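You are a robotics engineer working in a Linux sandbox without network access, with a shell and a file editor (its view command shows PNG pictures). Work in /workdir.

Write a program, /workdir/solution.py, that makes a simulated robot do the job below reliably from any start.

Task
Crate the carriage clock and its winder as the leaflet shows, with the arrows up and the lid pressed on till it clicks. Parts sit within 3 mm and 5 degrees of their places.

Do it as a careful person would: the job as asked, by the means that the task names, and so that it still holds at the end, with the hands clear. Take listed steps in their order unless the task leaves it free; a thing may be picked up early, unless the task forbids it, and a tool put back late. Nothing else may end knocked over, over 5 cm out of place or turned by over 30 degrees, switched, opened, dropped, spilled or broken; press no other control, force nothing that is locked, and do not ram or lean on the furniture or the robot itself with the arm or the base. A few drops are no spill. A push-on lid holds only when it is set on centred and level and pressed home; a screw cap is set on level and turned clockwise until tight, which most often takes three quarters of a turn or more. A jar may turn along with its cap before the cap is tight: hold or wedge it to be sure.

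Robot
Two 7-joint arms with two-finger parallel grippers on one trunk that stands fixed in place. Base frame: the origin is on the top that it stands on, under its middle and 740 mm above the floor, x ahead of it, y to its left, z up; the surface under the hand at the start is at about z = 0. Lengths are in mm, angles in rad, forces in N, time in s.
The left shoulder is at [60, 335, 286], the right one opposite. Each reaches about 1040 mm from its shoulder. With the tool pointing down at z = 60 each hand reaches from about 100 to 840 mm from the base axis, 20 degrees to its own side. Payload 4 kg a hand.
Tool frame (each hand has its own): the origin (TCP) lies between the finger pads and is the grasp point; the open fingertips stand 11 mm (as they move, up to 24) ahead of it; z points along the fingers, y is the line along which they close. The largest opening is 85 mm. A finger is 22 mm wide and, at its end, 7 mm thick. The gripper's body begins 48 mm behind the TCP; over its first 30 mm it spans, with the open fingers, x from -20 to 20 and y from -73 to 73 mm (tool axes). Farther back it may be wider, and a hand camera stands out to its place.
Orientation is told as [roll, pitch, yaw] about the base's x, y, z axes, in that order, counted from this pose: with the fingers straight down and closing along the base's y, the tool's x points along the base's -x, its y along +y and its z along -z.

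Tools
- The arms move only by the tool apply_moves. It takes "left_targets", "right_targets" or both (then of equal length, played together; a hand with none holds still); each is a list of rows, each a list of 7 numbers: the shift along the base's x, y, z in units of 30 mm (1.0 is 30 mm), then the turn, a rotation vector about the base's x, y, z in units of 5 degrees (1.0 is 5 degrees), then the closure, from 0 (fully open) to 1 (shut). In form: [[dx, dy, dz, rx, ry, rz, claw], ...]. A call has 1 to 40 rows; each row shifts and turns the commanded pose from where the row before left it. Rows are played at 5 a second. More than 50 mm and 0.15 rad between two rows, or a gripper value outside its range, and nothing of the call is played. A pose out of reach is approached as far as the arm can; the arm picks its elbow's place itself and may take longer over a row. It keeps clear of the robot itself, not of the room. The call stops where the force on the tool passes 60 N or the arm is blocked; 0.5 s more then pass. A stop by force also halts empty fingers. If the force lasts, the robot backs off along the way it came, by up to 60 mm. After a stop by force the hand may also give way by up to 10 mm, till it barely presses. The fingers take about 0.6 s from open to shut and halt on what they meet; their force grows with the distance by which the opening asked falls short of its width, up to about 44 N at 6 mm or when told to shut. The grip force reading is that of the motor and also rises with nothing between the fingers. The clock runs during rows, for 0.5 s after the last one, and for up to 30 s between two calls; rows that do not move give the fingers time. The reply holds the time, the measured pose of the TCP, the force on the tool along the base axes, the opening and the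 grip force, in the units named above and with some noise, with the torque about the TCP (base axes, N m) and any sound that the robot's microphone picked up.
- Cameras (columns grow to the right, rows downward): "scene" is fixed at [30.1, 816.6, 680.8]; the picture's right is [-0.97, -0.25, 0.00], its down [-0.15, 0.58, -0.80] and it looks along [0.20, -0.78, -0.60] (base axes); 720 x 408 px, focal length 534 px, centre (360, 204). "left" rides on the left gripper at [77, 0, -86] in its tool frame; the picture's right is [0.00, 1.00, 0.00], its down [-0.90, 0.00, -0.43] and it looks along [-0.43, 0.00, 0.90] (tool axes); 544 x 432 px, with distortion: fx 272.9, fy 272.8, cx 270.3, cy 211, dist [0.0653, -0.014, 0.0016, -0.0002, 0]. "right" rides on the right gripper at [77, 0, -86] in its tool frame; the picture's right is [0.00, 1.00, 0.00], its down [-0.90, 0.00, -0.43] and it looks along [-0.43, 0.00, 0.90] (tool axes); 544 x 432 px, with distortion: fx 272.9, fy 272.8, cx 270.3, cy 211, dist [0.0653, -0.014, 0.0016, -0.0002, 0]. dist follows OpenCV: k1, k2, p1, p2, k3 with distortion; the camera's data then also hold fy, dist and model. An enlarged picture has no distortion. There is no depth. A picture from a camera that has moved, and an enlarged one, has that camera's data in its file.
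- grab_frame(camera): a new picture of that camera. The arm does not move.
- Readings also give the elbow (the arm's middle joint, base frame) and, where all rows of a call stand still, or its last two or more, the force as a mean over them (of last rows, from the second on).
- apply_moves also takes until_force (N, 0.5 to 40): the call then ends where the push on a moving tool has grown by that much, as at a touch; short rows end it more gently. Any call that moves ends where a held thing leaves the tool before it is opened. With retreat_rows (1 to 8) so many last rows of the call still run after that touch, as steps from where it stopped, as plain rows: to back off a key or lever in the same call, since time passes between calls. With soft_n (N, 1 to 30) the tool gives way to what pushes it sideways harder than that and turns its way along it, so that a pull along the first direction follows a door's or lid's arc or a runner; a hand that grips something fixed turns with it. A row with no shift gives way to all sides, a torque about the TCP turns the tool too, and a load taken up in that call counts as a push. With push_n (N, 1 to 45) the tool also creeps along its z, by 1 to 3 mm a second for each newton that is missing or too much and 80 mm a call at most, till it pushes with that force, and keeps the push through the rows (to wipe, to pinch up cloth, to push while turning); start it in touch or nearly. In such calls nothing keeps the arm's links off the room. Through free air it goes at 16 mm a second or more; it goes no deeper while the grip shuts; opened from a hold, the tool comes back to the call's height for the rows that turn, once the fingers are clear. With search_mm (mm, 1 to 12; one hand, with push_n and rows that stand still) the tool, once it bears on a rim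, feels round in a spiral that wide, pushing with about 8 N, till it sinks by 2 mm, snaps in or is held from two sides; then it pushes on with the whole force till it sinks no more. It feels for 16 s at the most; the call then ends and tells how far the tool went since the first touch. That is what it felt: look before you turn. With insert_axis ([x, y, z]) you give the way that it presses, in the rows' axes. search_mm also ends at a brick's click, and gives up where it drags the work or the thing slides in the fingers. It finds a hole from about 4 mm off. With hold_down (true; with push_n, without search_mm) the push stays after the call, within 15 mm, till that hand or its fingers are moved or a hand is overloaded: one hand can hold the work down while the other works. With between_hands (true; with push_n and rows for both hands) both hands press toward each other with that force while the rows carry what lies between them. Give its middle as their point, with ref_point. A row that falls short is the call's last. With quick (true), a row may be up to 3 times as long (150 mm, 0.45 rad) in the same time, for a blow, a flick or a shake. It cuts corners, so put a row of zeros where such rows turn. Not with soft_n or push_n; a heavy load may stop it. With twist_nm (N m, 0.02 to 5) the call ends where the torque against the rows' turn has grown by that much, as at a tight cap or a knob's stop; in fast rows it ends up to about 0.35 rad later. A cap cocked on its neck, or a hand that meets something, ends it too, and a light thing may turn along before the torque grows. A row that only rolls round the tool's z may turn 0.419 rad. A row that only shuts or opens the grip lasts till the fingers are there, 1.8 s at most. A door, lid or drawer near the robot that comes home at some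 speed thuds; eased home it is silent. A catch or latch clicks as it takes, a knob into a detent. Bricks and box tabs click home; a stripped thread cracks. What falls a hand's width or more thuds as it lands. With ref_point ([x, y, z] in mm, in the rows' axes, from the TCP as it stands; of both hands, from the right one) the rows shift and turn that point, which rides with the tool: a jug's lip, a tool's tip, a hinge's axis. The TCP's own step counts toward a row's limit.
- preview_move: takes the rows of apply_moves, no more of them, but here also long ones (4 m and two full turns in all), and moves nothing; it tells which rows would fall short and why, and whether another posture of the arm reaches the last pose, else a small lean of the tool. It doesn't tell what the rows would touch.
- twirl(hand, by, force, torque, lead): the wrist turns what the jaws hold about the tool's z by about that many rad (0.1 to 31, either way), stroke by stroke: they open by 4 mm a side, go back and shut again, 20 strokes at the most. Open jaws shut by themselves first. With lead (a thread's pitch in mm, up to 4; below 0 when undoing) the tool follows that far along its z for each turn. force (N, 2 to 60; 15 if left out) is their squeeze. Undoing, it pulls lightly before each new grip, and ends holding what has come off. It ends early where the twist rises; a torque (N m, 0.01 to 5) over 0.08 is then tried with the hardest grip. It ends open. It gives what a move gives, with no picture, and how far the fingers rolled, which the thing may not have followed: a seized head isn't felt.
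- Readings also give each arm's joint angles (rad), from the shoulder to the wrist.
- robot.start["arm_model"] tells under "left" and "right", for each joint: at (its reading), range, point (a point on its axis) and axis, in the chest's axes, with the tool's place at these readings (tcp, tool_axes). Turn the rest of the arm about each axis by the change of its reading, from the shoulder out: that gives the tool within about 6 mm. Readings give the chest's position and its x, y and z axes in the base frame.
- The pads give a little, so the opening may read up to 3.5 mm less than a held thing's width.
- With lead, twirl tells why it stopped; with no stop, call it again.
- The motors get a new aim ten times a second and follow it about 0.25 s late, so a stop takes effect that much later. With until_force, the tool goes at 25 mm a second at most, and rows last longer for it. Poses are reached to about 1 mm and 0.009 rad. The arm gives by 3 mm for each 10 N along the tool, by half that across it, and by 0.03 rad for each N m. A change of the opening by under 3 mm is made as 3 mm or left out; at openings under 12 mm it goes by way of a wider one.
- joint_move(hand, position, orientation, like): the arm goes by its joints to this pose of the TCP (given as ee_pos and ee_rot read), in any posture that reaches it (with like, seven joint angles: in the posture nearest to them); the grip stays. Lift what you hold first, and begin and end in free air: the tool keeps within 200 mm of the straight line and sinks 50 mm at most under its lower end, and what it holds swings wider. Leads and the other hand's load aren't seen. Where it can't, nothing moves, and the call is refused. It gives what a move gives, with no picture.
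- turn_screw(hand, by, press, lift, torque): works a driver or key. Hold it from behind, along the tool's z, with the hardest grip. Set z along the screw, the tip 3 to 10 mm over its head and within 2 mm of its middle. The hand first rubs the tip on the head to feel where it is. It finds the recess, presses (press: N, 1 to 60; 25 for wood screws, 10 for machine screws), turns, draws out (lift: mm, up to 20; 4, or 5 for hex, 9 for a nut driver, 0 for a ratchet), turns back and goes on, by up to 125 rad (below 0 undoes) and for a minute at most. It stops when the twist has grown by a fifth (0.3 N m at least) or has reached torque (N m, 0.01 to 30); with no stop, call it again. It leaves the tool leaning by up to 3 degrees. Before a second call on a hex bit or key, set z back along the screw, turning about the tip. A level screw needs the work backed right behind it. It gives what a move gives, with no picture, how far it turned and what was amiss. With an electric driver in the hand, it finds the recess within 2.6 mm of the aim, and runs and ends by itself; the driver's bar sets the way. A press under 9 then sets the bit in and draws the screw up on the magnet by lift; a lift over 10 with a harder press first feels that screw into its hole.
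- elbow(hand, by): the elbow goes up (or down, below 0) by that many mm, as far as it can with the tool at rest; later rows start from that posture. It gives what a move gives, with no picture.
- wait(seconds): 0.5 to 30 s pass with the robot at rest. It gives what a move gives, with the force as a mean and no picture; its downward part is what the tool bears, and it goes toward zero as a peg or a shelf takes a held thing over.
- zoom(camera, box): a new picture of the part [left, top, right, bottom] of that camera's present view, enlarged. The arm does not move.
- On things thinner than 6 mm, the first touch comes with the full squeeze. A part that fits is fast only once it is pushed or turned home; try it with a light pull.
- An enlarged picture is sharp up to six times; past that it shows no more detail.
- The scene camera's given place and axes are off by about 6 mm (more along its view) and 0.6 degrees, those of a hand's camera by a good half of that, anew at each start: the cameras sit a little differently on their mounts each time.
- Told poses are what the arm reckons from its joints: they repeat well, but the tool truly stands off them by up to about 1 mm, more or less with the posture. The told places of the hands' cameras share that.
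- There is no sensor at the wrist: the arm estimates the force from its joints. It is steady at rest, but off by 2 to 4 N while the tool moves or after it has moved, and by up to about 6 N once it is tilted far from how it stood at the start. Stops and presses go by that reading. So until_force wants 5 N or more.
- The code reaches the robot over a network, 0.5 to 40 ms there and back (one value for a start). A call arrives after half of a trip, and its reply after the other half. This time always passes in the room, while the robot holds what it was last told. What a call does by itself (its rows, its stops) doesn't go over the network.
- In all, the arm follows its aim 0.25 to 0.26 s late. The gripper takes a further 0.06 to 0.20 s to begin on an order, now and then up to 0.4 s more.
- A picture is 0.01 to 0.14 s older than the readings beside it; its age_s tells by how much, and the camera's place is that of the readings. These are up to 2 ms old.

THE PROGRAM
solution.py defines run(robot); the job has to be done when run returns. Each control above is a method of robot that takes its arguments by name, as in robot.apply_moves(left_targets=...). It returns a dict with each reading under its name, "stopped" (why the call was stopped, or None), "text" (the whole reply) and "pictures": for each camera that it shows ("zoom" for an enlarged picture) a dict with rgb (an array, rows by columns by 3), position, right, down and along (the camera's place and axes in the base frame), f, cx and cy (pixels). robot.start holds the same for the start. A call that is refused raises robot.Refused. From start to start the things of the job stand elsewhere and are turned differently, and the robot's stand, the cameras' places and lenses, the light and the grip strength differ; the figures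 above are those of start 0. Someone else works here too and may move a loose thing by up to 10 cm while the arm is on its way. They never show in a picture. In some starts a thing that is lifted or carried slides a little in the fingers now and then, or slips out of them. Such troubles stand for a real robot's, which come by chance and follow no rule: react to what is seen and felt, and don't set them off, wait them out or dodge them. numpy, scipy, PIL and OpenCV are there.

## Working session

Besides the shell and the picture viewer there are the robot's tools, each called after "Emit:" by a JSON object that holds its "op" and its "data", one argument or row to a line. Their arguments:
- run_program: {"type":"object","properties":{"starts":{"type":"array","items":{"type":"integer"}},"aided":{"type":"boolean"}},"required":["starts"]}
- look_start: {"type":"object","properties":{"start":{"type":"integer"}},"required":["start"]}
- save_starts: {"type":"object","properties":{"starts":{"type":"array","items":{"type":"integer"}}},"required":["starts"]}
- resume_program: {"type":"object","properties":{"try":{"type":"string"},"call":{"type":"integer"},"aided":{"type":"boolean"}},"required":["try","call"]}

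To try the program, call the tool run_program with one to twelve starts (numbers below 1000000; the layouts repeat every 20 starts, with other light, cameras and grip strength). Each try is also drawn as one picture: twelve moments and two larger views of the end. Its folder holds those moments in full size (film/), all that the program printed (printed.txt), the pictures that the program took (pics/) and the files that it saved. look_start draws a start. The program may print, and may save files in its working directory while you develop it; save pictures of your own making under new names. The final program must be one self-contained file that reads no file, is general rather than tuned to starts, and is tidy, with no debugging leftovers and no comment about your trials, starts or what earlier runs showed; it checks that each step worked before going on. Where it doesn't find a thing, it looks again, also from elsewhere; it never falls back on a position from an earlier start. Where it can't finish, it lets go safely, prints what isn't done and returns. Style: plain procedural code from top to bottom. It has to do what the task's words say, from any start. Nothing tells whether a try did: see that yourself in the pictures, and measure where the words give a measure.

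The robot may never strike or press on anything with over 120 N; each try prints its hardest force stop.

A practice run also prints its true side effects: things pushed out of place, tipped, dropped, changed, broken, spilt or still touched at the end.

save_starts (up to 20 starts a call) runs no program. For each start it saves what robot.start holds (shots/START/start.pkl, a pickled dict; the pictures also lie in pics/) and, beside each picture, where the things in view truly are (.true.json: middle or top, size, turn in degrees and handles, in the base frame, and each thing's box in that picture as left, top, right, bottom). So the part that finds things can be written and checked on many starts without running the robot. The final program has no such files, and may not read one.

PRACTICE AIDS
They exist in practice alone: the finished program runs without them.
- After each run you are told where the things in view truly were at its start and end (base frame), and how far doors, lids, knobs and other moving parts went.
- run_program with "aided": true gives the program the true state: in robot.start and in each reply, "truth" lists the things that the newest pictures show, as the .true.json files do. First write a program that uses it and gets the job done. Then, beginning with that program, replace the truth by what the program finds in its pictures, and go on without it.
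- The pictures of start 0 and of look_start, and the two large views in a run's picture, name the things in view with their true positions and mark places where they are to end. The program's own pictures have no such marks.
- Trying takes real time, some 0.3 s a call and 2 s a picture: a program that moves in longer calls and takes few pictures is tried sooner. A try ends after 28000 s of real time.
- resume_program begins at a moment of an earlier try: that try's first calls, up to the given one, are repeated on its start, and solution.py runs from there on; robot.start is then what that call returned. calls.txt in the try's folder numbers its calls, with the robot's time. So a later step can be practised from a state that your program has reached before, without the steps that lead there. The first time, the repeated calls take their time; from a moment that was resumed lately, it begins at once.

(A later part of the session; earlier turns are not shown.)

```bash
cd /workdir; sed -n '/^\[132 210\] plan/,/^\[162 261\] pick/p' runs/046_start171/log.txt | sed 's/  */ /g; s/the commanded pose.*//' | cut -c1-170 | head -48; sed -n '/^\[85 130\] plan/,/^\[95 144\] pick/p' runs/047_start174/log.txt | sed 's/  */ /g; s/the commanded pose.*//' | cut -c1-170 | tail -9;  sed -n '/^\[121 196\] plan/,/^\[134 210\] pick/p' runs/047_start174/log.txt | sed 's/  */ /g; s/the commanded pose.*//' | cut -c1-170 | tail -8
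```

```text
[132 210] plan winder n 5 final False left w 24 o 46.0 slant 46/46 goal [-160. -0. 39. 0. 0. 90.07] 
[133 212] apply l [180.5 -36.6 129.5] F [-0.3, -0.4, -0.2] o 46.0 
[134 223] joint l [211.3 -44. 78.7] F [0.4, 0.2, 0.4] o 46.0 
[135 223] refit #47 see_part v[38] sup [0.9, 0.9, 0.92] n 87 d [0.6 0.4] [160.8 -1.1 18.1 91.6 -6.9 45.8] 
[136 224] apply l [196.9 -35.3 63.1] F [-0.2, -1.5, 0.9] o 46.0 
[137 225] apply l [197.8 -34.8 62.1] F [0.0, 0.1, 0.4] o 46.0 
[138 226] apply l [197.9 -35.3 63.2] F [0.5, 0.0, 1.0] o 46.0 
[139 227] apply l [197.7 -35.3 62.3] F [0.0, 0.9, 1.8] o 46.0 
[140 227] refit #50 see_part v[39] sup [0.87, 0.87, 0.9] n 87 d [0.2 0.2] [160.6 -1. 18.3 91.5 -6.9 45.7] 
[141 229] apply l [178.4 -22.6 40.9] F [-0.4, 0.3, 0.6] o 46.0 {'until_force': 12} 
[142 230] apply l [178.5 -22.5 40.8] F [-0.4, 0.3, 0.7] o 14.0 
[143 232] apply l [178.5 -22.5 40.8] F [-0.4, 0.4, 0.6] o 32.0 
[144 233] apply l [205.4 -42. 72.7] F [0.0, 0.8, -0.4] o 32.0 
[144 233] pick -> False 
[144 233] move_part winder ==> lost 
[145 241] joint l [190.7 -3.4 129.8] F [-1.5, -1.1, 0.6] o 32.0 
[147 243] joint l [105.8 3. 172.7] F [-1.0, -0.3, 0.1] o 32.0 
[148 246] joint l [180.7 -37.9 129.6] F [1.1, 1.1, -0.2] o 32.0 
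[149 246] refit #56 inspect v[40, 41] sup [0.23, 0.37, 0.81, 0.94] n 174 d [ 4.1 32.3] [157.7 1.8 18.6 91.4 6.9 16.4] 
[149 246] inspect -> True 
[149 246] plan winder n 3 final False left w 24 o 46.0 slant 32/30 goal [160. 0. 17.5 90. 0. 45.07] 
[150 248] apply l [180.5 -37.3 129.7] F [1.0, 1.3, 0.0] o 46.0 
[151 249] joint l [180.7 -46.4 89.4] F [-0.4, 1.0, 1.3] o 46.0 
[152 249] refit #57 see_part v[42] sup [1.0] n 68 d [0.8 0.6] [157.8 1.1 18.6 91.9 6.7 16.3] 
[153 250] apply l [175.9 -37.3 71. ] F [-0.9, 0.9, -0.2] o 46.0 
[154 251] apply l [174.7 -36.9 69.6] F [-1.4, 1.0, 1.4] o 46.0 
[155 252] apply l [174.8 -36.9 70.1] F [-0.5, 1.0, 1.1] o 46.0 
[156 254] apply l [175.1 -36.8 70.3] F [0.8, 0.8, 1.1] o 46.0 
[157 255] apply l [175.4 -37.4 70.7] F [0.9, 0.6, 0.6] o 46.0 
[158 255] refit #58 see_part v[43] sup [0.99] n 87 d [0.6 0.2] [157.7 0.5 18.6 92. 6.8 16.4] 
[159 257] apply l [167.5 -22.3 42.5] F [-0.8, 0.8, 1.2] o 46.0 {'until_force': 12} 
[160 258] apply l [167.6 -22.4 42.6] F [-0.9, -0.5, 1.4] o 14.0 
[161 259] apply l [167.6 -22.4 42.5] F [-0.7, -0.3, 1.0] o 32.0 
[162 261] apply l [178.3 -43.9 81.4] F [0.0, 0.6, -0.1] o 32.0 
[162 261] pick -> False 
[88 137] refit #18 see_part v[29] sup [0.9, 0.9, 0.93] n 87 d [0.7 0.5] [-210. -33.6 19. 91.5 -2.9 156.4] 
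[89 139] apply r [-199.6 -18.6 72.4] F [1.3, 0.0, 0.1] o 45.9 
[90 140] apply r [-200.6 -17.7 73.4] F [0.7, 0.2, 1.4] o 45.9 
[91 141] apply r [-200.5 -18.2 73.1] F [0.0, -0.3, 1.9] o 45.9 
[92 142] apply r [-200.3 -18.1 73.4] F [-0.1, -0.5, 1.1] o 45.9 
[93 143] apply r [-200.4 -18.3 73.3] F [-0.8, -0.9, 1.0] o 45.9 
[94 143] refit #23 see_part v[30] sup [0.84, 0.87, 0.94] n 68 d [2.7 3.6] [-210.4 -34.9 21.2 89.5 -5.9 156.6] 
[95 144] apply r [-198.5 -18.5 95.4] F [-0.5, -1.4, 0.6] o 45.9 
[95 144] pick -> False 
[128 203] apply r [-211.4 -17.2 74.4] F [0.0, 0.7, 0.8] o 45.9 
[129 203] refit #40 see_part v[39] sup [0.9, 0.9, 0.93] n 68 d [0.4 0.3] [-213.3 -32.4 19.2 87.5 4.2 159. ] 
[130 206] apply r [-209.6 -17.4 42.3] F [0.2, 0.0, 0.5] o 45.9 {'until_force': 12} 
[131 208] apply r [-209.2 -16.5 38. ] F [0.5, -0.3, 4.4] o 45.9 {'until_force': 5} 
[132 209] apply r [-211.1 -15.6 39.6] F [0.8, 1.6, 5.0] o 24.3 
[133 210] apply r [-206.9 -18.2 85. ] F [0.2, 0.7, -0.4] o 24.3 
[134 210] refit #46 see_load v[40] sup [0.77, 0.74, 0.85, 0.9] n 68 d [3.6 3.9] [-210. -33. 61.3 86.1 7.3 160.4] 
[134 210] pick -> True 
```

```bash
cd /workdir; ls; ls dev; cat dev/mk.sh; wc -l /tmp/core.py
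```

```text
dev
dev_bak_036
dev_bak_038
dev_bak_039
dev_bak_044
dev_bak_050
pics
runs
shots
solution.py
start0
a_head.py
b_geom.py
c_parts.py
d_arm.py
e_edges.py
ef_find.py
f_look.py
g_plan.py
h_work.py
lg
lib0.py
lidsite.py
mk.sh
mont.py
odd
ortho.py
strip.py
survey.pkl
vs
x_exp.py
x_exp2.py
x_log.py
x_res.py
x_util.py
y_fake.py
y_off.py
y_sim.py
#!/bin/bash
export LC_ALL=C; cd /workdir; cat dev/[a-h]*_*.py > /tmp/core.py; cat /tmp/core.py dev/y_off.py > /tmp/off.py; cat /tmp/core.py dev/x_log.py $1 > solution.py
1518 /tmp/core.py
```

```bash
cd /workdir; bash dev/mk.sh; sed -n 1,420p /tmp/core.py
```

```text
"""Crates a carriage clock and its winder in the leaflet's order: bed, winder, clock, cap, posts, panels, lid.

Each part is found by fitting a model of its edges to the hand cameras' pictures. It is then taken, measured
again in the fingers, lined up with the parts that it goes into, lowered by feel and checked in its place.

Poses are 4 x 4 matrices in the robot's base frame, lengths are in mm. A part's own frame lies at
the middle of its bounding box, x along its long side, z up. The crate's frame lies on the bench
under the middle of the crate base, x to the robot's right, y away from the robot.
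"""
import functools
import itertools

import cv2
import numpy as np
from scipy.sparse.csgraph import dijkstra
from scipy.spatial.transform import Rotation

X, Y, Z = np.eye(3)
SIDES = (-1, 1)


# ---------------------------------------------------------------- poses and boxes

def pose(place=(0, 0, 0), axes=np.eye(3)):
    matrix = np.eye(4)
    matrix[:3, :3], matrix[:3, 3] = axes, place
    return matrix


def turn(vector):
    return Rotation.from_rotvec(vector).as_matrix()


def spin(degrees, axis=Z):
    return pose(axes=turn(np.radians(degrees) * axis))


def inverse(frame):
    return pose(-frame[:3, :3].T @ frame[:3, 3], frame[:3, :3].T)


def carry(frame, points):
    """Points given in a frame, in the frame's parent."""
    return np.asarray(points, float) @ frame[:3, :3].T + frame[:3, 3]


def unit(vectors):
    return vectors / (np.linalg.norm(vectors, axis=-1, keepdims=True) + 1e-12)


def difference(start, end):
    """The shift and the rotation vector that lead from one pose to another."""
    return end[:3, 3] - start[:3, 3], Rotation.from_matrix(end[:3, :3] @ start[:3, :3].T).as_rotvec()


def apart(one, other):
    """How far two poses differ, in mm and in degrees."""
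    shift, rotation = difference(one, other)
    return np.linalg.norm(shift), np.degrees(np.linalg.norm(rotation))


def raised(frames, height):
    return pose((0, 0, height)) @ frames


def backed(tools, length):
    return tools @ pose((0, 0, -length))


def levelled(frame):
    """A pose tipped the shortest way to have one of its axes upright."""
    axis = frame[:3, np.argmax(np.abs(frame[2, :3]))]
    return pose(frame[:3, 3], Rotation.align_vectors([Z], [axis * np.sign(axis[2])])[0].as_matrix() @ frame[:3, :3])


def upside_down(frame):
    return frame[2, 2] < -0.7


def yaw_of(frame):
    return np.degrees(np.arctan2(frame[1, 0], frame[0, 0]))


def box(middle, size):
    """A box as its middle and half sizes."""
    return (*middle, *(np.array(size) / 2))


def span(x, y, z):
    """A box from its three ranges."""
    return box([np.mean(x), np.mean(y), np.mean(z)], [np.ptp(x), np.ptp(y), np.ptp(z)])


def placed(frame, boxes):
    """Boxes given in a frame, as rows of middle, half sizes and axes in the base frame."""
    boxes = np.array(boxes, float).reshape(-1, 6)
    return np.hstack([carry(frame, boxes[:, :3]), boxes[:, 3:], np.tile(frame[:3, :3].ravel(), (len(boxes), 1))])


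NOTHING = np.zeros((0, 15))


def moved(frames, boxes):
    """Placed boxes carried by each of several frames."""
    result = np.empty((len(frames), *boxes.shape))
    result[..., :3] = boxes[:, :3] @ frames[:, :3, :3].transpose(0, 2, 1) + frames[:, None, :3, 3]
    result[..., 3:6] = boxes[:, 3:6]
    result[..., 6:] = (frames[:, None, :3, :3] @ boxes[:, 6:].reshape(-1, 3, 3)).reshape(len(frames), len(boxes), 9)
    return result


def distances(points, boxes):
    """From each point to each box."""
    axes = boxes[:, 6:].reshape(-1, 3, 3).transpose(2, 1, 0)
    beyond = (np.abs(points @ axes[k] - (boxes[:, :3].T * axes[k]).sum(0)) - boxes[:, 3 + k] for k in range(3))
    return np.sqrt(sum(np.maximum(gap, 0) ** 2 for gap in beyond))


def clearance(frames, boxes, obstacles, enough=25):
    """For each frame, the least gap between the boxes that it carries and the obstacles."""
    mine = moved(frames, boxes).reshape(-1, 15)
    near, other = np.nonzero(distances(mine[:, :3], obstacles)
                             < np.linalg.norm(mine[:, 3:6], axis=1)[:, None] + enough)
    a, b = mine[near], obstacles[other]
    axes_a, axes_b = (v[:, 6:].reshape(-1, 3, 3).transpose(0, 2, 1) for v in (a, b))
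    lines = unit(np.concatenate([axes_a, axes_b, np.cross(axes_a[:, :, None], axes_b[:, None]).reshape(-1, 9, 3)], 1))
    gaps = (np.abs(lines @ (b[:, :3] - a[:, :3])[..., None])
            - np.abs(lines @ axes_a.transpose(0, 2, 1)) @ a[:, 3:6, None]
            - np.abs(lines @ axes_b.transpose(0, 2, 1)) @ b[:, 3:6, None])[..., 0]
    gaps[np.linalg.norm(lines, axis=2) < 0.99] = -np.inf
    least = np.full(len(frames), float(enough))
    np.minimum.at(least, near // len(boxes), gaps.max(1))
    return least


# ---------------------------------------------------------------- the parts and the room

MAT, DECK, RIM = 14, 54, 149        # heights of the board's mat, the base's deck and the posts' tops
SOCKETS = [(72 * a, 43 * b) for b in (1, -1) for a in (1, -1)]


def rounded(radius, boxes):
    return [(*entry, radius) for entry in boxes]


def slotted(x, y, z, floor, holes):
    """A block with square-cornered holes, given by their x and y ranges, that reach down to a floor."""
    xs, ys = (sorted({*limits, *(v for hole in holes for v in hole[k])}) for k, limits in enumerate((x, y)))
    cells = itertools.product(itertools.pairwise(xs), itertools.pairwise(ys))
    return [span(x, y, (z[0], floor))] + [
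        span(u, v, (floor, z[1])) for u, v in cells
        if not any(a[0] < np.mean(u) < a[1] and b[0] < np.mean(v) < b[1] for a, b in holes)]


def within(points, boxes):
    return (np.abs(points[:, None] - boxes[:, :3]) < boxes[:, 3:6]).all(2).any(1)


def outline(solids, spacing):
    """Points on the outer edges of a union of rounded boxes, as rows of place, two face normals and radius."""
    solids, rows = np.array(solids, float), []
    for solid, k, a, b in itertools.product(solids, range(3), SIDES, SIDES):
        along, one, two = np.roll(np.eye(3), -k, 0) * [[1], [a], [b]]
        length = solid[3 + k] - solid[6] - 0.5
        count = max(round(2 * length / spacing), 6) if length > 1 else 0
        for share in (np.arange(count) + 0.5) / count * 2 - 1:
            rows.append([*(solid[:3] + (one + two) * solid[3:6] + along * length * share), *one, *two, solid[6]])
    rows = np.array(rows)
    buried = [within(rows[:, :3] + 0.1 * (a * rows[:, 3:6] + b * rows[:, 6:9]), solids)
              for a, b in ((1, 1), (1, -1), (-1, 1))]
    return rows[~np.any(buried, axis=0)]


def rim(corners, normal, spacing, bevel=0):
    """Edge points like those of outline round a flat, convex face; with a bevel, they show only from its front."""
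    rows, corners = [], np.array(corners, float)
    for start, end in zip(corners, np.roll(corners, 1, 0)):
        outward = unit(np.cross(end - start, normal))
        outward *= np.sign(outward @ (start - corners.mean(0)))
        count, flank = max(round(np.linalg.norm(end - start) / spacing), 1), unit(outward + bevel * normal)
        rows += [[*(start + (end - start) * (k + 0.5) / count), *normal, *flank, 0.3] for k in range(count)]
    return np.array(rows)


def model(size, solids, **more):
    """A shape of rounded boxes, with its edges for the cameras and its bounding box as the hull to keep clear of."""
    edges = outline(solids, max(size) / 30)
    return {'size': size, 'solids': solids, 'edges': edges, 'hull': [box((0, 0, 0), size)], **more}


def block(size, radius, **more):
    return model(size, rounded(radius, [box((0, 0, 0), size)]), **more)


def mouth_of(x, y, z):
    """The rim of an opening in a part's upper or lower face."""
    return model((np.ptp(x), np.ptp(y), 1), rounded(0.1, [span(x, y, (z - 0.1, z + 0.1))]))


def window(ahead, aside):
    """The edges round a side of the clock's case, which is set back between its plates and pillars."""
    corners = [ahead + side * aside + z * Z for side, z in ((-1, -26.7), (1, -26.7), (1, 27.4), (-1, 27.4))]
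    return rim(corners, unit(ahead), 2.4) * ([1] * 6 + [-1] * 3 + [0])


# Tints: ranges of log(red / green), of log(blue / green) and of the brightness over that of the surroundings.
WOOD = ((0.12, 0.7), (-1.05, -0.22), (0, 99))
BRASS = ((-0.05, 0.8), (-9, -0.62), (0, 99))
WHITE = ((-0.15, 0.27), (-0.38, 0.2), (1.45, 99))
BLUE = ((-9, -0.18), (0.03, 9), (0, 99))
GREY = ((-0.2, 0.27), (-0.38, 0.25), (0, 99))

UPRIGHT, FLAT, ON_END, LEANING = [pose()], [spin(90, X)], [spin(90, Y)], [spin(18, X), spin(18, Y)]
HALF_TURNS, OVER = [pose(), spin(180)], spin(180, X)

BASE = slotted((-92, 92), (-63, 63), (-12, 20), -4, [((x - 10.4, x + 10.4), (y - 10.4, y + 10.4)) for x, y in SOCKETS])
BED = slotted((-59, 59), (-29, 29), (-15, 15), -5, [((-32, 32), (-21, 21))])
POST = [box((0, 0, 0), (8, 8, 119))] + [box((6.55 * a, 6.55 * b, 0), (6.7, 6.7, 119)) for a in SIDES for b in SIDES]
LID = [span((-88, 88), (-59, 59), (-17, -3)), span((-55, 55), (-11, 11), (-5, 17))]

CLOCK = (rounded(1.9, [span((-30.7, 30.7), (-19.8, 19.8), z) for z in ((-36, -26.7), (27.4, 33.4))])
         + rounded(0, [span((-28.5, 28.5), (-16.3, 16.3), (-33, 30))]))
PILLARS = rounded(3, [box((27.45 * a, 16.3 * b, 0), (6, 6, 60)) for a in SIDES for b in SIDES])
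HANDLE = rounded(1.3, [span((-12, 12), (10.6, 13.4), (33, 35.8))]
                 + [span((a * 16.6, a * 19.4), (-3, 8), (33, 35.8)) for a in SIDES])
CLOCK_EDGES = np.vstack([outline(CLOCK + PILLARS, 2.4)] + [window(16.3 * s * Y, 24.7 * X) for s in SIDES]
                        + [window(28.5 * s * X, 13.8 * Y) for s in SIDES])

BOW = [(x * s, z) for s in SIDES for x, z in [(4, 5), (12, 11), (12, 22), (9, 25)][::s]]
WINDER = rounded(0, [span((-11.5, 11.5), (-2, 2), (11, 22)), span((-2.4, 2.4), (-2.4, 2.4), (-25, 5))])
WINDER_EDGES = np.vstack([outline(rounded(3.5, [span((-3.5, 3.5), (-3.5, 3.5), (-28, 8))]), 1.5)]
                         + [rim([(x, 2 * s, z) for x, z in BOW], s * Y, 1.5) for s in SIDES]
                         + [rim([(3.5 * np.cos(a), 3.5 * np.sin(a), -25) for a in np.arange(0, 6.2, 0.3)], -Z, 1)])
# On the mat its flanks mirror the dark, so that it looks thinner.
WINDER_LYING = np.vstack([outline(rounded(2.8, [span((-2.8, 2.8), (-2.8, 2.8), (-27.3, 7.3))]), 1.5)]
                         + [rim([(0.97 * x, 2.4 * s, 0.97 * z + 0.45) for x, z in BOW], s * Y, 1.5, 3) for s in SIDES])

# rests: the ways a part may lie           alike: the turns that leave it as good as before
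# plain: a simpler shape to search with    twins: the turns that only its mark tells apart
# depth: how far it goes into its place    short: how much of that it slides by itself
# hollow: tells its top from its bottom    holds: closing axis, width and point for the pads, the best first
KINDS = {
    'base': model((184, 126, 40), rounded(0.6, BASE), tint=WOOD, rests=UPRIGHT),
    'leaflet': block((420, 2, 297), 0.6, tint=GREY),
    'bed': model(
        (118, 58, 30), rounded(0.6, BED), hull=BED, tint=WHITE, rests=UPRIGHT + LEANING + ON_END + [OVER],
        alike=UPRIGHT, twins=HALF_TURNS, mark=mouth_of((42.5, 51.5), (-4.5, 4.5), 15),
        hollow=mouth_of((-32, 32), (-21, 21), 15), depth=6, soft=True,
        holds=[(Y, 58, (x, 0, 5)) for x in (0, -15, 15, -30, 30, -45, 45)]
        + [(X, 27, (45.5 * s, 0, 9)) for s in SIDES] + [(Y, 58, (30 * s, 0, -5)) for s in SIDES]),
    'winder': model(
        (24, 7, 50), WINDER, edges=WINDER_EDGES, lying=WINDER_LYING, tint=BRASS, rests=FLAT + UPRIGHT + [spin(110, X)],
        hull=[span((-12, 12), (-2, 2), (5, 25)), span((-3.5, 3.5), (-3.5, 3.5), (-25, 5))], alike=HALF_TURNS, depth=20,
        holds=[(X, 24, (0, 0, z)) for z in (20, 23)] + [(X, 24, (0, y, 16.5)) for y in (-8, 8, -13, 13)]),
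    'clock': model(
        (62, 40, 72), CLOCK, edges=CLOCK_EDGES, tint=BRASS, rests=UPRIGHT + LEANING + FLAT + ON_END, alike=UPRIGHT,
        plain=model((62, 40, 72), rounded(1.7, [span((-31, 31), (-20, 20), (-36, 33))]), proof=0.45),
        twins=[pose(-1.5 * Z) @ spin(90 * k, Y) @ half @ pose(1.5 * Z) for k in range(4) for half in HALF_TURNS],
        mark=model((40, 20, 3), HANDLE), depth=20,
        holds=[(Y, 40, (x, 0, z)) for x in (0, -14, 14) for z in (22, 30)]
        + [(X, 62, (0, y, z)) for z in (24, 12, 0) for y in (0, -8, 8)] + [(Z, 72, (x, 0, 0)) for x in (0, -14, 14)]),
    'cap': block(
        (84, 58, 23), 0.6, tint=BLUE, rests=UPRIGHT + LEANING + ON_END, alike=HALF_TURNS,
        hollow=mouth_of((-32, 32), (-21, 21), -11.5), depth=12, soft=True,
        holds=[(Y, 58, (x, 0, z)) for z in (3, 9, -6) for x in (0, -18, 18)]),
    'post': model(
        (20, 20, 119), rounded(0.4, POST), hull=POST, tint=WHITE, rests=UPRIGHT + FLAT, depth=24,
        alike=[spin(90 * k) @ spin(flip, X) for k in range(4) for flip in (0, 180)],
        holds=[(axis, 20, (0, 0, z)) for axis in (X, Y) for z in (42, 25)]
        + [(axis, 20, 7 * s * np.cross(axis, Z) + z * Z) for axis in (X, Y) for s in SIDES for z in (42, -42)]),
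    'long panel': block(
        (134, 5, 94), 0.5, tint=WOOD, rests=FLAT + UPRIGHT, alike=HALF_TURNS, depth=95, short=15,
        thin=True, holds=[(Y, 5, (x, 0, 44)) for x in (-12, 12)]),
    'short panel': block(
        (76, 5, 94), 0.5, tint=WOOD, rests=FLAT + UPRIGHT, alike=HALF_TURNS, depth=95,
        thin=True, holds=[(Y, 5, (0, 0, 34))]),
    'lid': model(
        (176, 118, 34), rounded(0.5, LID[:1]) + rounded(2, LID[1:]), hull=LID, tint=WOOD, rests=UPRIGHT,
        alike=HALF_TURNS, depth=8, holds=[(Y, 22, (x, 0, z)) for x in (0, -15, 15) for z in (10, 15)]),
}

# In the leaflet's order. name: kind, its place in the finished crate, the parts that it goes into, and the
# rack in which the job board keeps it, in the crate's frame (None: it lies loose).
PARTS = {
    'base': ('base', pose((0, 0, DECK - 20)), [], None),
    'foam bed': ('bed', pose((0, 0, DECK + 15)), ['base'], None),
    'winder': ('winder', pose((47, 0, 89)), ['foam bed'], pose((-345, -85, 43))),
    'clock': ('clock', pose((0, 0, 100)), ['foam bed'], None),
    'foam cap': ('cap', pose((0, 0, 135.5)), ['clock'], None),
    **{f'post {i + 1}': ('post', pose((x, y, RIM - 59.5)), ['base'], pose((-170 - 65 * i, 100, 77.5)))
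       for i, (x, y) in enumerate(SOCKETS)},
    'far panel': ('long panel', pose((0, 43, 101)), ['post 1', 'post 2'], pose((210, 60, 61))),
    'near panel': ('long panel', pose((0, -43, 101)), ['post 3', 'post 4'], pose((210, 115, 61))),
    'left panel': ('short panel', pose((-72, 0, 101)) @ spin(90), ['post 2', 'post 4'], pose((355, 60, 61))),
    'right panel': ('short panel', pose((72, 0, 101)) @ spin(90), ['post 1', 'post 3'], pose((355, 115, 61))),
    'lid': ('lid', pose((0, 0, RIM + 9)), [f'post {i + 1}' for i in range(4)], None),
}

# The job board and the room, in the crate's frame.
BOARD = span((-440, 440), (-155, 155), (0, MAT))
BLOCKS = ([span((s * 62, s * 101), (t * 33, t * 72), (MAT, 30)) for s in SIDES for t in SIDES]
          + [box((-345, -85, 22), (22, 22, 16))])
GROUND = [BOARD, *BLOCKS, span((-92, 92), (-63, 63), (MAT, DECK))]      # what a loose thing may lie on
FIXTURES = (BLOCKS + [box((-170 - 65 * i, 100, 22), (34, 34, 16)) for i in range(4)]
            + [box((x + s * reach, y, 20), (16, 20, 12)) for x, reach in ((210, 45), (355, 19)) for y in (60, 115)
               for s in SIDES])
ROOM = ([span((-900, 900), (60, 420), (654, 1200)), span((-900, 900), (64, 105), (642, 654))]       # shelf
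        + [span((x - 14, x + 14), (105, 420), (615, 654)) for x in (-775, -262, 262, 775)]          # brackets
        + [span((-900, 900), (400, 500), (0, 1200)), span((820, 900), (-900, 500), (0, 1200)),      # walls
           span((-790, -560), (-150, 90), (0, 55)), span((495, 740), (-120, 50), (0, 110))])        # cloths
LEAFLET = pose((0, 250, 132.5)) @ spin(-27, X)      # about where its sheet leans

# In the base frame. Until the crate has been found, the hands keep out of all the room that things may take.
UNKNOWN = placed(pose(), [span((345, 900), (-1200, 1200), (642, 1200)), span((90, 700), (-1200, 1200), (0, 150))])
BENCH = placed(pose(), [span((-1500, 1500), (-1500, 1500), (-50, 0))])
ROBOT = placed(pose(), [box((60, 330 * s, 170), (96, 96, 340)) for s in SIDES]
               + [box((0, 0, 50), (90, 90, 100)), span((-90, 65), (-32, 32), (70, 130)),
                  span((-110, 35), (-25, 25), (130, 420))])

# What is known. 'crate', 'leaflet', 'parts': where they are; 'left', 'right': each arm's readings, camera and
# load; 'busy': the hand at work; 'chance': the random numbers for planning ways.
state = {}


def shape_of(name):
    return KINDS[PARTS[name][0]]


def things(without=()):
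    """The robot's trunk and the things on the bench that have been found, as placed boxes."""
    found = [placed(frame, shape_of(name)['hull']) for name, frame in state['parts'].items() if name not in without]
    if state['crate'] is not None:
        found += [placed(state['crate'], FIXTURES), state['leaflet']]
    return np.vstack([ROBOT] + found)


def obstacles(without=(), floor=True):
    """All that the arms have to keep clear of."""
    room = UNKNOWN if state['crate'] is None else placed(state['crate'], ROOM + [BOARD] * floor)
    return np.vstack([things(without), room] + [BENCH] * floor)


# ---------------------------------------------------------------- the arms

HANDS = {'left': 1, 'right': -1}
DOWN = np.diag([-1.0, 1.0, -1.0])   # the tool's axes at roll, pitch and yaw of zero
UPPER_ARM, FOREARM, WRIST = 420.8, 314.3, 309.5
GIRTHS = np.array([48] * 3 + [64] + [48] * 9)           # the arm's radius at points along it; most at the elbow
STROKE = 85
STILL = (0 * Z, 0 * Z)
TUCKED = np.array([0, -0.12, 0, 2.07, 0, 1.19, 0])      # joint angles with the elbow back and the hand high


def fingertip(opening):
    """How far the fingertips stand ahead of the TCP."""
    return np.sqrt(57.15 ** 2 - (opening / 2 - 5) ** 2) - 32.1


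def gripper(opening):
    """The hand as boxes in the tool frame."""
    tip, half = fingertip(opening), opening / 2
    boxes = [span((-20, 20), (-40, 40), (-78, -48)), span((-39, 39), (-42, 42), (-170, -78)),
             span((-58, -28), (-16, 16), (-115, -73)), span((60, 103), (-16, 16), (-119, -75)),
             span((30, 86), (-46, 46), (-168, -132))]
    for s in SIDES:
        boxes += [span((-11, 11), (s * half, s * (half + 7.5)), (tip - 6, tip)),
                  span((-11, 11), (s * half, s * (half + 15)), (tip - 39, tip - 6)),
                  span((-18, 18), (s * half, s * (half + 36)), (tip - 66, tip - 39)),
                  span((-18, 18), (s * 30, s * max(half + 35, 66)), (tip - 106, tip - 60))]
    return placed(pose(), boxes)


def posture(hand, tools):
    """The joint angles that reach tool poses with the elbow up, and their least margin to a joint's end (rad)."""
    side = HANDS[hand]
    reach = tools[:, :3, 3] - WRIST * tools[:, :3, 2] - (60, 330 * side, 286)
    length = np.linalg.norm(reach, axis=1)
    heading = np.arctan2(reach[:, 1], reach[:, 0])
    bend = np.arccos(np.clip((length ** 2 - UPPER_ARM ** 2 - FOREARM ** 2) / (2 * UPPER_ARM * FOREARM), -1, 1))
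    lean = np.arccos(reach[:, 2] / length) - np.arctan2(FOREARM * np.sin(bend), UPPER_ARM + FOREARM * np.cos(bend))
    local = Rotation.from_euler('ZY', np.c_[heading, lean + bend]).inv().as_matrix() @ tools[:, :3, :3]
    swing = np.arctan2(local[:, 1, 2], local[:, 0, 2])
    nod = np.arccos(np.clip(local[:, 2, 2], -1, 1))
    roll = np.arctan2(-local[:, 2, 1], local[:, 2, 0])
    margin = np.min([2 - np.abs(heading), 3 * (2.53 - bend), bend - 0.25, 1.9 - np.abs(swing), 2.04 - nod, nod - 0.05,
                     3.05 - np.abs(roll)], axis=0)
    return np.c_[-side * heading, lean, 0 * lean, bend, side * swing, nod, side * roll], margin


def forward(hand, joints):
    """The tool poses for joint angles, and points along the arm from the shoulder to the hand."""
    side = HANDS[hand]
    angles = joints * (-side, 1, side, 1, side, 1, side) + (0, 0, 0, 0, 0, 0, np.pi)
    upper = Rotation.from_euler('ZYZ', angles[:, :3]).as_matrix()
    fore = upper @ Rotation.from_euler('YZ', angles[:, 3:5]).as_matrix()
    shoulder = np.tile((60.0, 330 * side, 286), (len(joints), 1))
    elbow = shoulder + UPPER_ARM * upper[:, :, 2]
    wrist = elbow + FOREARM * fore[:, :, 2]
    tools = np.tile(np.eye(4), (len(joints), 1, 1))
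    tools[:, :3, :3] = fore @ Rotation.from_euler('YZ', angles[:, 5:]).as_matrix()
    tools[:, :3, 3] = wrist + WRIST * tools[:, :3, 2]
    points = [np.linspace(shoulder, elbow, 7)[3:], np.linspace(elbow, wrist, 7)[1:],
              np.linspace(wrist, wrist + 140 * tools[:, :3, 2], 4)[1:]]
    return tools, np.concatenate(points).transpose(1, 0, 2)


def arm_gaps(points, boxes):
    """For each posture, the gap between the arm's links and the boxes."""
    return (distances(points, boxes).min(2) - GIRTHS).min(1)


def arm_fits(hand, tools, boxes):
    """For each tool pose, whether the arm reaches it with its links clear of the boxes."""
    joints, margin = posture(hand, tools)
    return (margin > 0.15) & (arm_gaps(forward(hand, joints)[1], boxes) > 8)


def other(hand):
    return 'left' if hand == 'right' else 'right'
```

```bash
cd /workdir; sed -n 420,800p /tmp/core.py
```

```text
def arm_boxes(hand):
    """An arm as it stands, for the other one to keep clear of."""
    points = forward(hand, state[hand]['joints'][None])[1][0]
    return np.vstack([placed(pose(), [box(point, (110, 110, 110)) for point in points]),
                      moved(state[hand]['at'][None], hand_boxes(hand))[0]])


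def hand_boxes(hand):
    """The hand with what it holds, in the tool frame."""
    arm = state[hand]
    boxes = gripper(arm['opening'])
    if arm['load']:
        boxes = np.vstack([boxes, placed(arm['grip'], shape_of(arm['load'])['hull'])])
    return boxes


def note(reply):
    """Keeps the readings of a reply."""
    for hand in HANDS:
        arm, axes = state[hand], Rotation.from_euler('xyz', reply[hand + '_ee_rot']).as_matrix() @ DOWN
        arm.update(at=pose(reply[hand + '_ee_pos'], axes), opening=reply[hand + '_opening'],
                   force=np.array(reply[hand + '_contact_force']), joints=np.array(reply[hand + '_joint angles']))
        if arm['load']:
            state['parts'][arm['load']] = arm['at'] @ arm['grip']
    return reply


def play(robot, hand, steps, **options):
    """Plays steps, each a shift and a rotation vector, with the fingers as they were last set."""
    rows = [np.r_[shift / 30, np.degrees(rotation) / 5, state[hand]['closure']].tolist() for shift, rotation in steps]
    return note(robot.apply_moves(**{hand + '_targets': rows}, **options))


def shift_hand(robot, hand, target, step=25, **options):
    """A straight move by what a hand lacks to a pose, in rows of at most step mm."""
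    shift, rotation = difference(state[hand]['at'], target)
    count = min(int(max(np.linalg.norm(shift) / step, np.linalg.norm(rotation) / 0.1)) + 1, 40)
    return play(robot, hand, [(shift / count, rotation / count)] * count, **options)


def steer(robot, hand, target, tip=(0, 0, 0)):
    """Brings a hand to a pose, and a point that it carries closely so.

    The joints ignore very small orders, so each correction ends with a short way down.
    """
    if max(apart(state[hand]['at'], target)) > 5:
        shift_hand(robot, hand, target, step=10)
    for gain in (1, 0.8, 0.6, 0.6):
        shift, rotation = difference(state[hand]['at'], target)
        miss = carry(target, tip) - carry(state[hand]['at'], tip)
        if np.linalg.norm(miss * (1, 1, 0.3)) < 0.3 and np.linalg.norm(rotation) < 0.005:
            break
        correction = (gain * shift.clip(-8, 8) + 4 * Z, gain * rotation.clip(-0.08, 0.08))
        play(robot, hand, [correction, STILL, (-4 * Z, 0 * Z)])


def set_fingers(robot, hand, opening):
    closure = float(np.clip(1 - opening / STROKE, 0, 1))
    if closure != state[hand]['closure']:
        state[hand]['closure'] = closure
        play(robot, hand, [STILL])


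def sweep(hand, start, end):
    """Tool poses and arm points along a move by the joints; None if the robot would take another way."""
    count = int(np.abs(end - start).max() / 0.03) + 2
    tools, points = forward(hand, np.linspace(start, end, count))
    places = tools[:, :3, 3]
    along = unit(places[-1] - places[0])
    astray = (places - places[0]) - np.outer(np.clip((places - places[0]) @ along, 0, None), along)
    if np.linalg.norm(astray, axis=1).max() > 160 or places[:, 2].min() < min(places[0, 2], places[-1, 2]) - 35:
        return None
    return tools, points


def waypoints(hand, ends):
    """Two tool poses, followed by some above them and some at random between them and a tucked arm."""
    start, chance = state[hand]['joints'], state['chance']
    mixed = start + chance.uniform(-0.4, 1.4, (200, 1)).clip(0, 1) * (posture(hand, ends)[0][1] - start)
    mixed[::3, 6] += chance.normal(0, 0.7, len(mixed[::3]))
    mixed[120:, 1:6] += chance.uniform(0.2, 1, (80, 1)) * (TUCKED - mixed[120:])[:, 1:6]
    stops = forward(hand, mixed)[0]
    stops[::4, :3, :3] = turn(-0.3 * Y) @ stops[::4, :3, :3]
    stops[:120, :3, 3] += chance.normal((-25, 0, 50), 55, (120, 3))
    return np.concatenate([ends, *(raised(ends, height) for height in (30, 60, 100, 150)), stops])


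def route(hand, end, world, margin):
    """Poses by way of which the joints take a hand to the end, clear of the world; None if none are found.

    Near an end that lies closer to something than the margin, the gap has only to grow with the distance.
    """
    arm, boxes = state[hand], hand_boxes(hand)
    ends = np.array([arm['at'], end])
    stops = waypoints(hand, ends)
    joints, spare = posture(hand, stops)
    joints[0], spare[0] = arm['joints'], 1
    modelled, links = forward(hand, joints[:2])
    gaps = np.minimum(clearance(ends, boxes, world), clearance(modelled, boxes, world))
    tight = np.array([gaps, arm_gaps(links, world)]) - 1.5

    def clear(tools, points):
        away = np.linalg.norm(tools[:, None, :3, 3] - ends[:, :3, 3], axis=2)
        needed = np.min(tight[:, None] + np.maximum(away - 10, 0) / 15, axis=2).clip(None, margin)
        return (clearance(tools, boxes, world) >= needed[0]) & (arm_gaps(points, world) >= needed[1])

    usable = (spare > 0.05) & clear(stops, forward(hand, joints)[1])
    legs = np.abs(joints - joints[:, None]).max(2)
    costs = np.where(usable & usable[:, None], legs + 0.4, np.inf)
    checked = set()
    while len(checked) < 500:
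        lengths, previous = dijkstra(costs, indices=1, return_predecessors=True)
        if np.isinf(lengths[0]):
            break
        path = [0]
        while path[-1] != 1:
            path.append(previous[path[-1]])
        for a, b in itertools.pairwise(path):
            if (a, b) not in checked:
                checked.add((a, b))
                leg = sweep(hand, joints[a], joints[b])
                if leg is None or not clear(*leg).all():
                    costs[a, b] = costs[b, a] = np.inf
                    costs += 0.015 * legs ** 2      # the more ways are barred, the shorter the legs to try
                    break
        else:
            return stops[path[1:]]
    return None


def surroundings(hand):
    """What a hand and its load have to keep clear of."""
    return np.vstack([obstacles([state[hand]['load']]), arm_boxes(other(hand))])


def travel(robot, hand, target):
    """Takes a hand to a pose through free air. Returns whether it got there with what it holds."""
    arm = state[hand]
    if max(apart(arm['at'], target)) < 2:
        return True
    for margin in (15, 7):
        corners = route(hand, target, surroundings(hand), margin)
        if corners is not None:
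            break
    else:
        return False
    for corner in corners:
        try:
            reply = note(robot.joint_move(
                hand=hand, position=corner[:3, 3].tolist(), like=posture(hand, corner[None])[0][0].tolist(),
                orientation=Rotation.from_matrix(corner[:3, :3] @ DOWN).as_euler('xyz').tolist()))
        except robot.Refused:
            return False
        if reply['stopped']:
            return False
    return True


def feasible(hand, tools, gap):
    """Those of some tool poses at which hand and arm stand free, with the joint travel to each."""
    world = obstacles([state[hand]['load']])
    tools = tools[arm_fits(hand, tools, world)]
    tools = tools[clearance(tools, hand_boxes(hand), world) > gap] if len(tools) else tools
    return tools, np.abs(posture(hand, tools)[0] - state[hand]['joints']).max(1) if len(tools) else np.zeros(0)


def park(robot, hand):
    """Swings an arm out to its own side, as far as the room allows."""
    roll = np.clip(state[hand]['joints'][6], -2.7, 2.7)
    tools = forward(hand, TUCKED + [(-heading, 0, 0, 0, 0, 0, roll) for heading in (1.2, 0.9, 0.6, 0.3, 0)])[0]
    return any(travel(robot, hand, tool) for tool in feasible(hand, tools, 20)[0])


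def take_turn(robot, hand):
    """Gets the other arm out of a hand's way."""
    if state['busy'] != hand and park(robot, other(hand)):
        state['busy'] = hand


def draw_back(robot):
    """Brings both hands out from under the shelf, low enough to pass below its edge."""
    for hand, arm in ((hand, state[hand]) for hand in HANDS):
        place = arm['at'][:3, 3]
        if place[0] > 290:
            for x in (place[0], 270):
                shift_hand(robot, hand, pose((x, place[1], 225), arm['at'][:3, :3]), step=35)


# ---------------------------------------------------------------- measuring poses by their edges

def reach_of(eye, rays, boxes):
    """How many of its own lengths each ray from the eye goes before it enters a box."""
    axes = boxes[:, 6:].reshape(-1, 3, 3)
    origin = np.einsum('bj,bjk->bk', eye - boxes[:, :3], axes)
    rays = (rays @ axes.transpose(1, 0, 2).reshape(3, -1)).reshape(len(rays), len(boxes), 3) + 1e-9
    low, high = ((side * boxes[:, 3:6] - origin) / rays for side in SIDES)
    enters, leaves = np.minimum(low, high).max(2), np.maximum(low, high).min(2)
    return np.where((0 < enters) & (enters < leaves), enters, 1e9).min(1)


def project(view, points):
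    """The pixels of points, and their depths."""
    local = carry(inverse(view['at']), points)
    return view['f'] * local[..., :2] / np.maximum(local[..., 2:], 1) + view['centre'], local[..., 2]


def in_picture(view, pixels, border=4):
    return ((pixels > border) & (pixels < np.array(view['rgb'].shape[1::-1]) - 1 - border)).all(-1)


def has_tint(colours, tint, *lustre):
    """Whether colours lie in the ranges of a tint; their brightness counts only if it is given."""
    red, green, blue = np.moveaxis(np.log(colours + 4), -1, 0)
    measures = (red - green, blue - green, *lustre)
    return np.all([(low < measure) & (measure < high) for measure, (low, high) in zip(measures, tint)], axis=0)


def seen_edges(view, shape, frame, blockers):
    """The points of a shape's edges that a view shows, and the edges' directions, with the shape on their left."""
    edges, eye = shape['lying' if 'lying' in shape and abs(frame[2, 2]) < 0.3 else 'edges'], view['at'][:3, 3]
    points, radius = carry(frame, edges[:, :3]), edges[:, 9:]
    one, two = edges[:, 3:6] @ frame[:3, :3].T, edges[:, 6:9] @ frame[:3, :3].T
    along, sight = np.cross(one, two), unit(eye - points)
    facing = np.array([(sight * normal).sum(1) for normal in (one, two)])
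    crease = facing.min(0) > 0
    along *= np.sign((np.cross(along, sight) * (one + two)).sum(1, keepdims=True))
    outward = unit(np.cross(along, sight))
    keep = np.where(crease, (facing.min(0) > 0.12) & (radius[:, 0] < 2.5), facing.max(0) > 0.05)
    keep &= in_picture(view, project(view, points)[0])
    own = placed(frame, np.array(shape['solids'])[:, :6])
    keep[keep] = reach_of(eye, (points + 0.3 * (one + two))[keep] - eye, np.vstack([own, blockers])) > 1
    points += radius * (np.where(crease[:, None], unit(one + two), outward) - one - two)
    return points[keep], along[keep]


def displaced(pivot, change):
    """The motion by a shift and a rotation vector, both given in the pivot's frame."""
    return pivot @ pose(change[:3], turn(change[3:])) @ inverse(pivot)


def edge_profiles(view, points, along, pivot, step, count, tint):
    """Across each edge point: the picture's contrast in steps of so many pixels, and how motions move the point."""
    pixels, depth = project(view, points)
    tangent = unit(project(view, points + along)[0] - pixels)
    normal = tangent[:, ::-1] * (1, -1)
    image = cv2.GaussianBlur(view['rgb'], (0, 0), max(0.6 * step, 0.7))
    line = pixels[:, None] + normal[:, None] * step * np.arange(-count - 1, count + 2)[:, None]
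    colours = np.mean([cv2.remap(image, (line + tangent[:, None] * slide).astype(np.float32), None, cv2.INTER_LINEAR,
                                 borderMode=cv2.BORDER_REPLICATE) for slide in (-3, -1.5, 0, 1.5, 3)], axis=0)
    contrast = np.linalg.norm(colours[:, 2:] - colours[:, :-2], axis=2) / (colours.mean((1, 2))[:, None] + 30)
    if tint is WOOD:        # its edges are faint against the crate, so those of other colours are played down
        contrast *= 0.2 + 0.8 * cv2.blur(has_tint(colours[:, 2:], tint).astype(np.float32), (3, 1), anchor=(0, 0))
    rays = np.c_[normal, -(normal * (pixels - view['centre'])).sum(1) / view['f']] * view['f'] / depth[:, None]
    rays = rays @ view['at'][:3, :3].T @ pivot[:3, :3]
    return contrast, np.c_[rays, np.cross(carry(inverse(pivot), points), rays)] / step


def hunt(contrast, slopes, centre):
    """The change, in units of the expected spread, that lays most edge points on contrast."""
    chance, count = np.random.default_rng(0), contrast.shape[1] // 2
    strength = (contrast / (contrast + 0.15)).astype(np.float32)
    best, scatter = np.zeros(6), np.eye(6)
    for blur in (2.0, 1.2, 0.8, 0.5):
        soft = np.pad(cv2.GaussianBlur(strength, (9, 1), blur), ((0, 0), (1, 1)))
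        tries = np.vstack([best, chance.multivariate_normal(best, scatter, 1500)])
        columns = np.clip(np.rint(tries @ slopes.T).astype(int) + count + 1, 0, 2 * count + 2)
        score = soft[np.arange(len(soft)), columns].mean(1) - 0.002 * ((tries + centre) ** 2).sum(1)
        order = np.argsort(-score)
        best, scatter = tries[order[0]], 0.7 * np.cov(tries[order[:40]].T) + 0.02 * scatter
    return best


def nearest_edges(contrast):
    """For each profile, how many steps away its best edge lies, and how clear that is (0 to 1)."""
    count, rows = contrast.shape[1] // 2, np.arange(len(contrast))
    inner = contrast[:, 1:-1]
    peaks = inner * (inner >= contrast[:, :-2]) * (inner > contrast[:, 2:])
    best = np.argmax(peaks * np.exp(-np.linspace(-1.5, 1.5, 2 * count - 1) ** 2), axis=1)
    before, peak, after = (contrast[rows, best + k] for k in range(3))
    offset = best + 1 - count + np.clip(0.5 * (after - before) / (2 * peak - before - after + 1e-9), -0.5, 0.5)
    return offset, np.clip((peaks[rows, best] - 0.03) / 0.09, 0, 1)


def fit(views, shape, frame, spread, blockers, pivot=None, roam=True):
    """Fits a shape's pose to the edges in some views; unless it may roam, to the nearest edges.

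    spread tells how far off the given pose may be, along and about the pivot's axes (mm, degrees).
    Returns the pose, the share of its edge points that the views confirm, and their number.
    """
    pivot = pose(frame[:3, 3]) if pivot is None else pivot
    spread = np.r_[spread[:3], np.radians(spread[3:])]
    change = np.zeros(6)
    for share in (1, 0.4) * roam + (0, 0, 0):
        motion, found = displaced(pivot, change * spread), []
        for view in views:
            points, along = seen_edges(view, shape, motion @ frame, np.vstack([blockers, view['hand']]))
            if len(points) > 3:
                scale = view['f'] / project(view, points)[1].mean()
                reach = 2.5 * scale * (spread[:3].max() + spread[3:].max() * np.linalg.norm(shape['size']) / 4)
                step = max(share * reach / 30, 0.15 * scale, 0.7)
                contrast, slopes = edge_profiles(view, points, along, motion @ pivot, step, 30 if share else 7,
                                                 shape.get('tint'))
                found.append((contrast, slopes * spread))
        if not found:
            return frame, 0, 0
        contrast, slopes = (np.vstack(column) for column in zip(*found))
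        if share:
            change += share * hunt(contrast, share * slopes, change / share if share == 1 else np.zeros(6))
            continue
        offset, clearness = nearest_edges(contrast)
        update = np.zeros(6)
        for width in (3, 1.5, 1):
            weight = clearness / (1 + ((offset - slopes @ update) / width) ** 2) * min(30 / len(offset), 0.5)
            update = np.linalg.solve(slopes.T * weight @ slopes + np.eye(6), slopes.T * weight @ offset - change)
        change += update
    support = np.mean(np.minimum(2 * clearness, 1) * (np.abs(offset - slopes @ update) < 2.5))
    return displaced(pivot, change * spread) @ frame, support, len(offset)


# ---------------------------------------------------------------- finding things

def clues(view, tint, blockers):
    """A reduced copy of a view with maps of its edges by direction, of a tint, and of the blockers' depths."""
    scale = min((view['at'][2, 3] - 20) / view['f'], 1)
    rgb = cv2.GaussianBlur(cv2.resize(view['rgb'], None, fx=scale, fy=scale, interpolation=cv2.INTER_AREA), (0, 0), 0.7)
    small = dict(view, rgb=rgb, f=view['f'] * scale, centre=(view['centre'] + 0.5) * scale - 0.5)
    down, across = np.gradient(rgb, axis=(0, 1)) / (cv2.blur(rgb.mean(2), (5, 5))[..., None] + 30)
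    slopes = [np.linalg.norm(np.cos(a) * down - np.sin(a) * across, axis=2) for a in np.arange(8) * np.pi / 8]
    contrast = np.maximum(slopes - np.roll(slopes, 4, 0) * 1.5, 0)
    small['edges'] = (contrast / (contrast + 0.06)).astype(np.float32)
    lustre = rgb.mean(2) / (cv2.morphologyEx(cv2.medianBlur(rgb.mean(2), 5), cv2.MORPH_OPEN, np.ones((91, 91))) + 10)
    tinted = cv2.morphologyEx(has_tint(rgb, tint, lustre).astype(np.uint8), cv2.MORPH_OPEN, np.ones((2, 2)))
    small['tinted'] = cv2.morphologyEx(tinted, cv2.MORPH_CLOSE, np.ones((41, 41)))
    rays = rays_of(small, np.mgrid[:rgb.shape[1]:4, :rgb.shape[0]:4].T + 1.5)
    depth = reach_of(view['at'][:3, 3], rays.reshape(-1, 3), np.vstack([blockers, view['hand']]))
    small['depth'] = cv2.erode(depth.reshape(rays.shape[:2]), np.ones((3, 3)))
    return small


def rays_of(view, pixels):
    """The directions in which some pixels look, each of depth one."""
    return np.insert((pixels - view['centre']) / view['f'], 2, 1, axis=-1) @ view['at'][:3, :3].T


def likeness(views, shape, frames, blur):
    """How much better than chance the views show a shape's edges and tint at each of some poses."""
    edges = shape['edges'][np.random.default_rng(0).permutation(len(shape['edges']))[:90]].astype(np.float32)
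    total = np.zeros(len(frames))
    for view in views:
        local = (inverse(view['at']) @ frames).astype(np.float32)
        points, one, two = (local[:, :3, :3] @ edges[:, k:k + 3].T for k in (0, 3, 6))
        points += local[:, :3, 3:]
        facing = np.minimum((points * one).sum(1), (points * two).sum(1)) < 0
        along = local[:, :3, :3] @ np.cross(edges[:, 3:6], edges[:, 6:9]).T
        along = along[:, :2] * points[:, 2:] - points[:, :2] * along[:, 2:]
        direction = np.rint(np.arctan2(along[:, 1], along[:, 0]) * 8 / np.pi).astype(int) % 8
        patch = np.ones((2 * int(blur) + 1,) * 2)
        strength = np.array([cv2.GaussianBlur(cv2.dilate(layer, patch), (0, 0), blur) for layer in view['edges']])
        for spots, weight in ((points, 1), (0.8 * points + 0.2 * local[:, :3, 3:], 0.5)):
            pixels = view['f'] * spots[:, :2] / np.maximum(spots[:, 2:], 1) + view['centre'][:, None] + 0.5
            column, row = (np.clip(pixels[:, k], 0, view['rgb'].shape[1 - k] - 1).astype(int) for k in (0, 1))
            seen = facing & (np.abs(pixels - np.stack([column, row], 1)).max(1) < 1) & (spots[:, 2] > 50)
            seen &= spots[:, 2] < view['depth'][row // 4, column // 4]
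            values = strength[direction, row, column] - 0.3 if weight == 1 else view['tinted'][row, column] - 0.6
            total += weight * (values * seen).sum(1) / np.maximum(facing.sum(1), 1)
    return total


def resting(shape, frames):
    """Poses shifted up or down so that the shape rests on the bench, the mat or the crate base."""
    share = np.mgrid[-1:1:9j, -1:1:9j, -1:1:9j].reshape(3, -1).T
    share = share[(np.abs(share) == 1).sum(1) > 1] * shape['size'] / 2
    points, floor, frames = frames[:, :3] @ np.insert(share, 3, 1, 1).T, MAT, frames.copy()
    if state['crate'] is not None:
        x, y, _ = carry(inverse(state['crate']), points.transpose(2, 0, 1)).T
        floor = np.max([(z + h) * (np.abs(x - a) < u) * (np.abs(y - b) < v) for a, b, z, u, v, h in GROUND], axis=0)
    frames[:, 2, 3] += (floor - points[:, 2]).max(1)
    return frames
```

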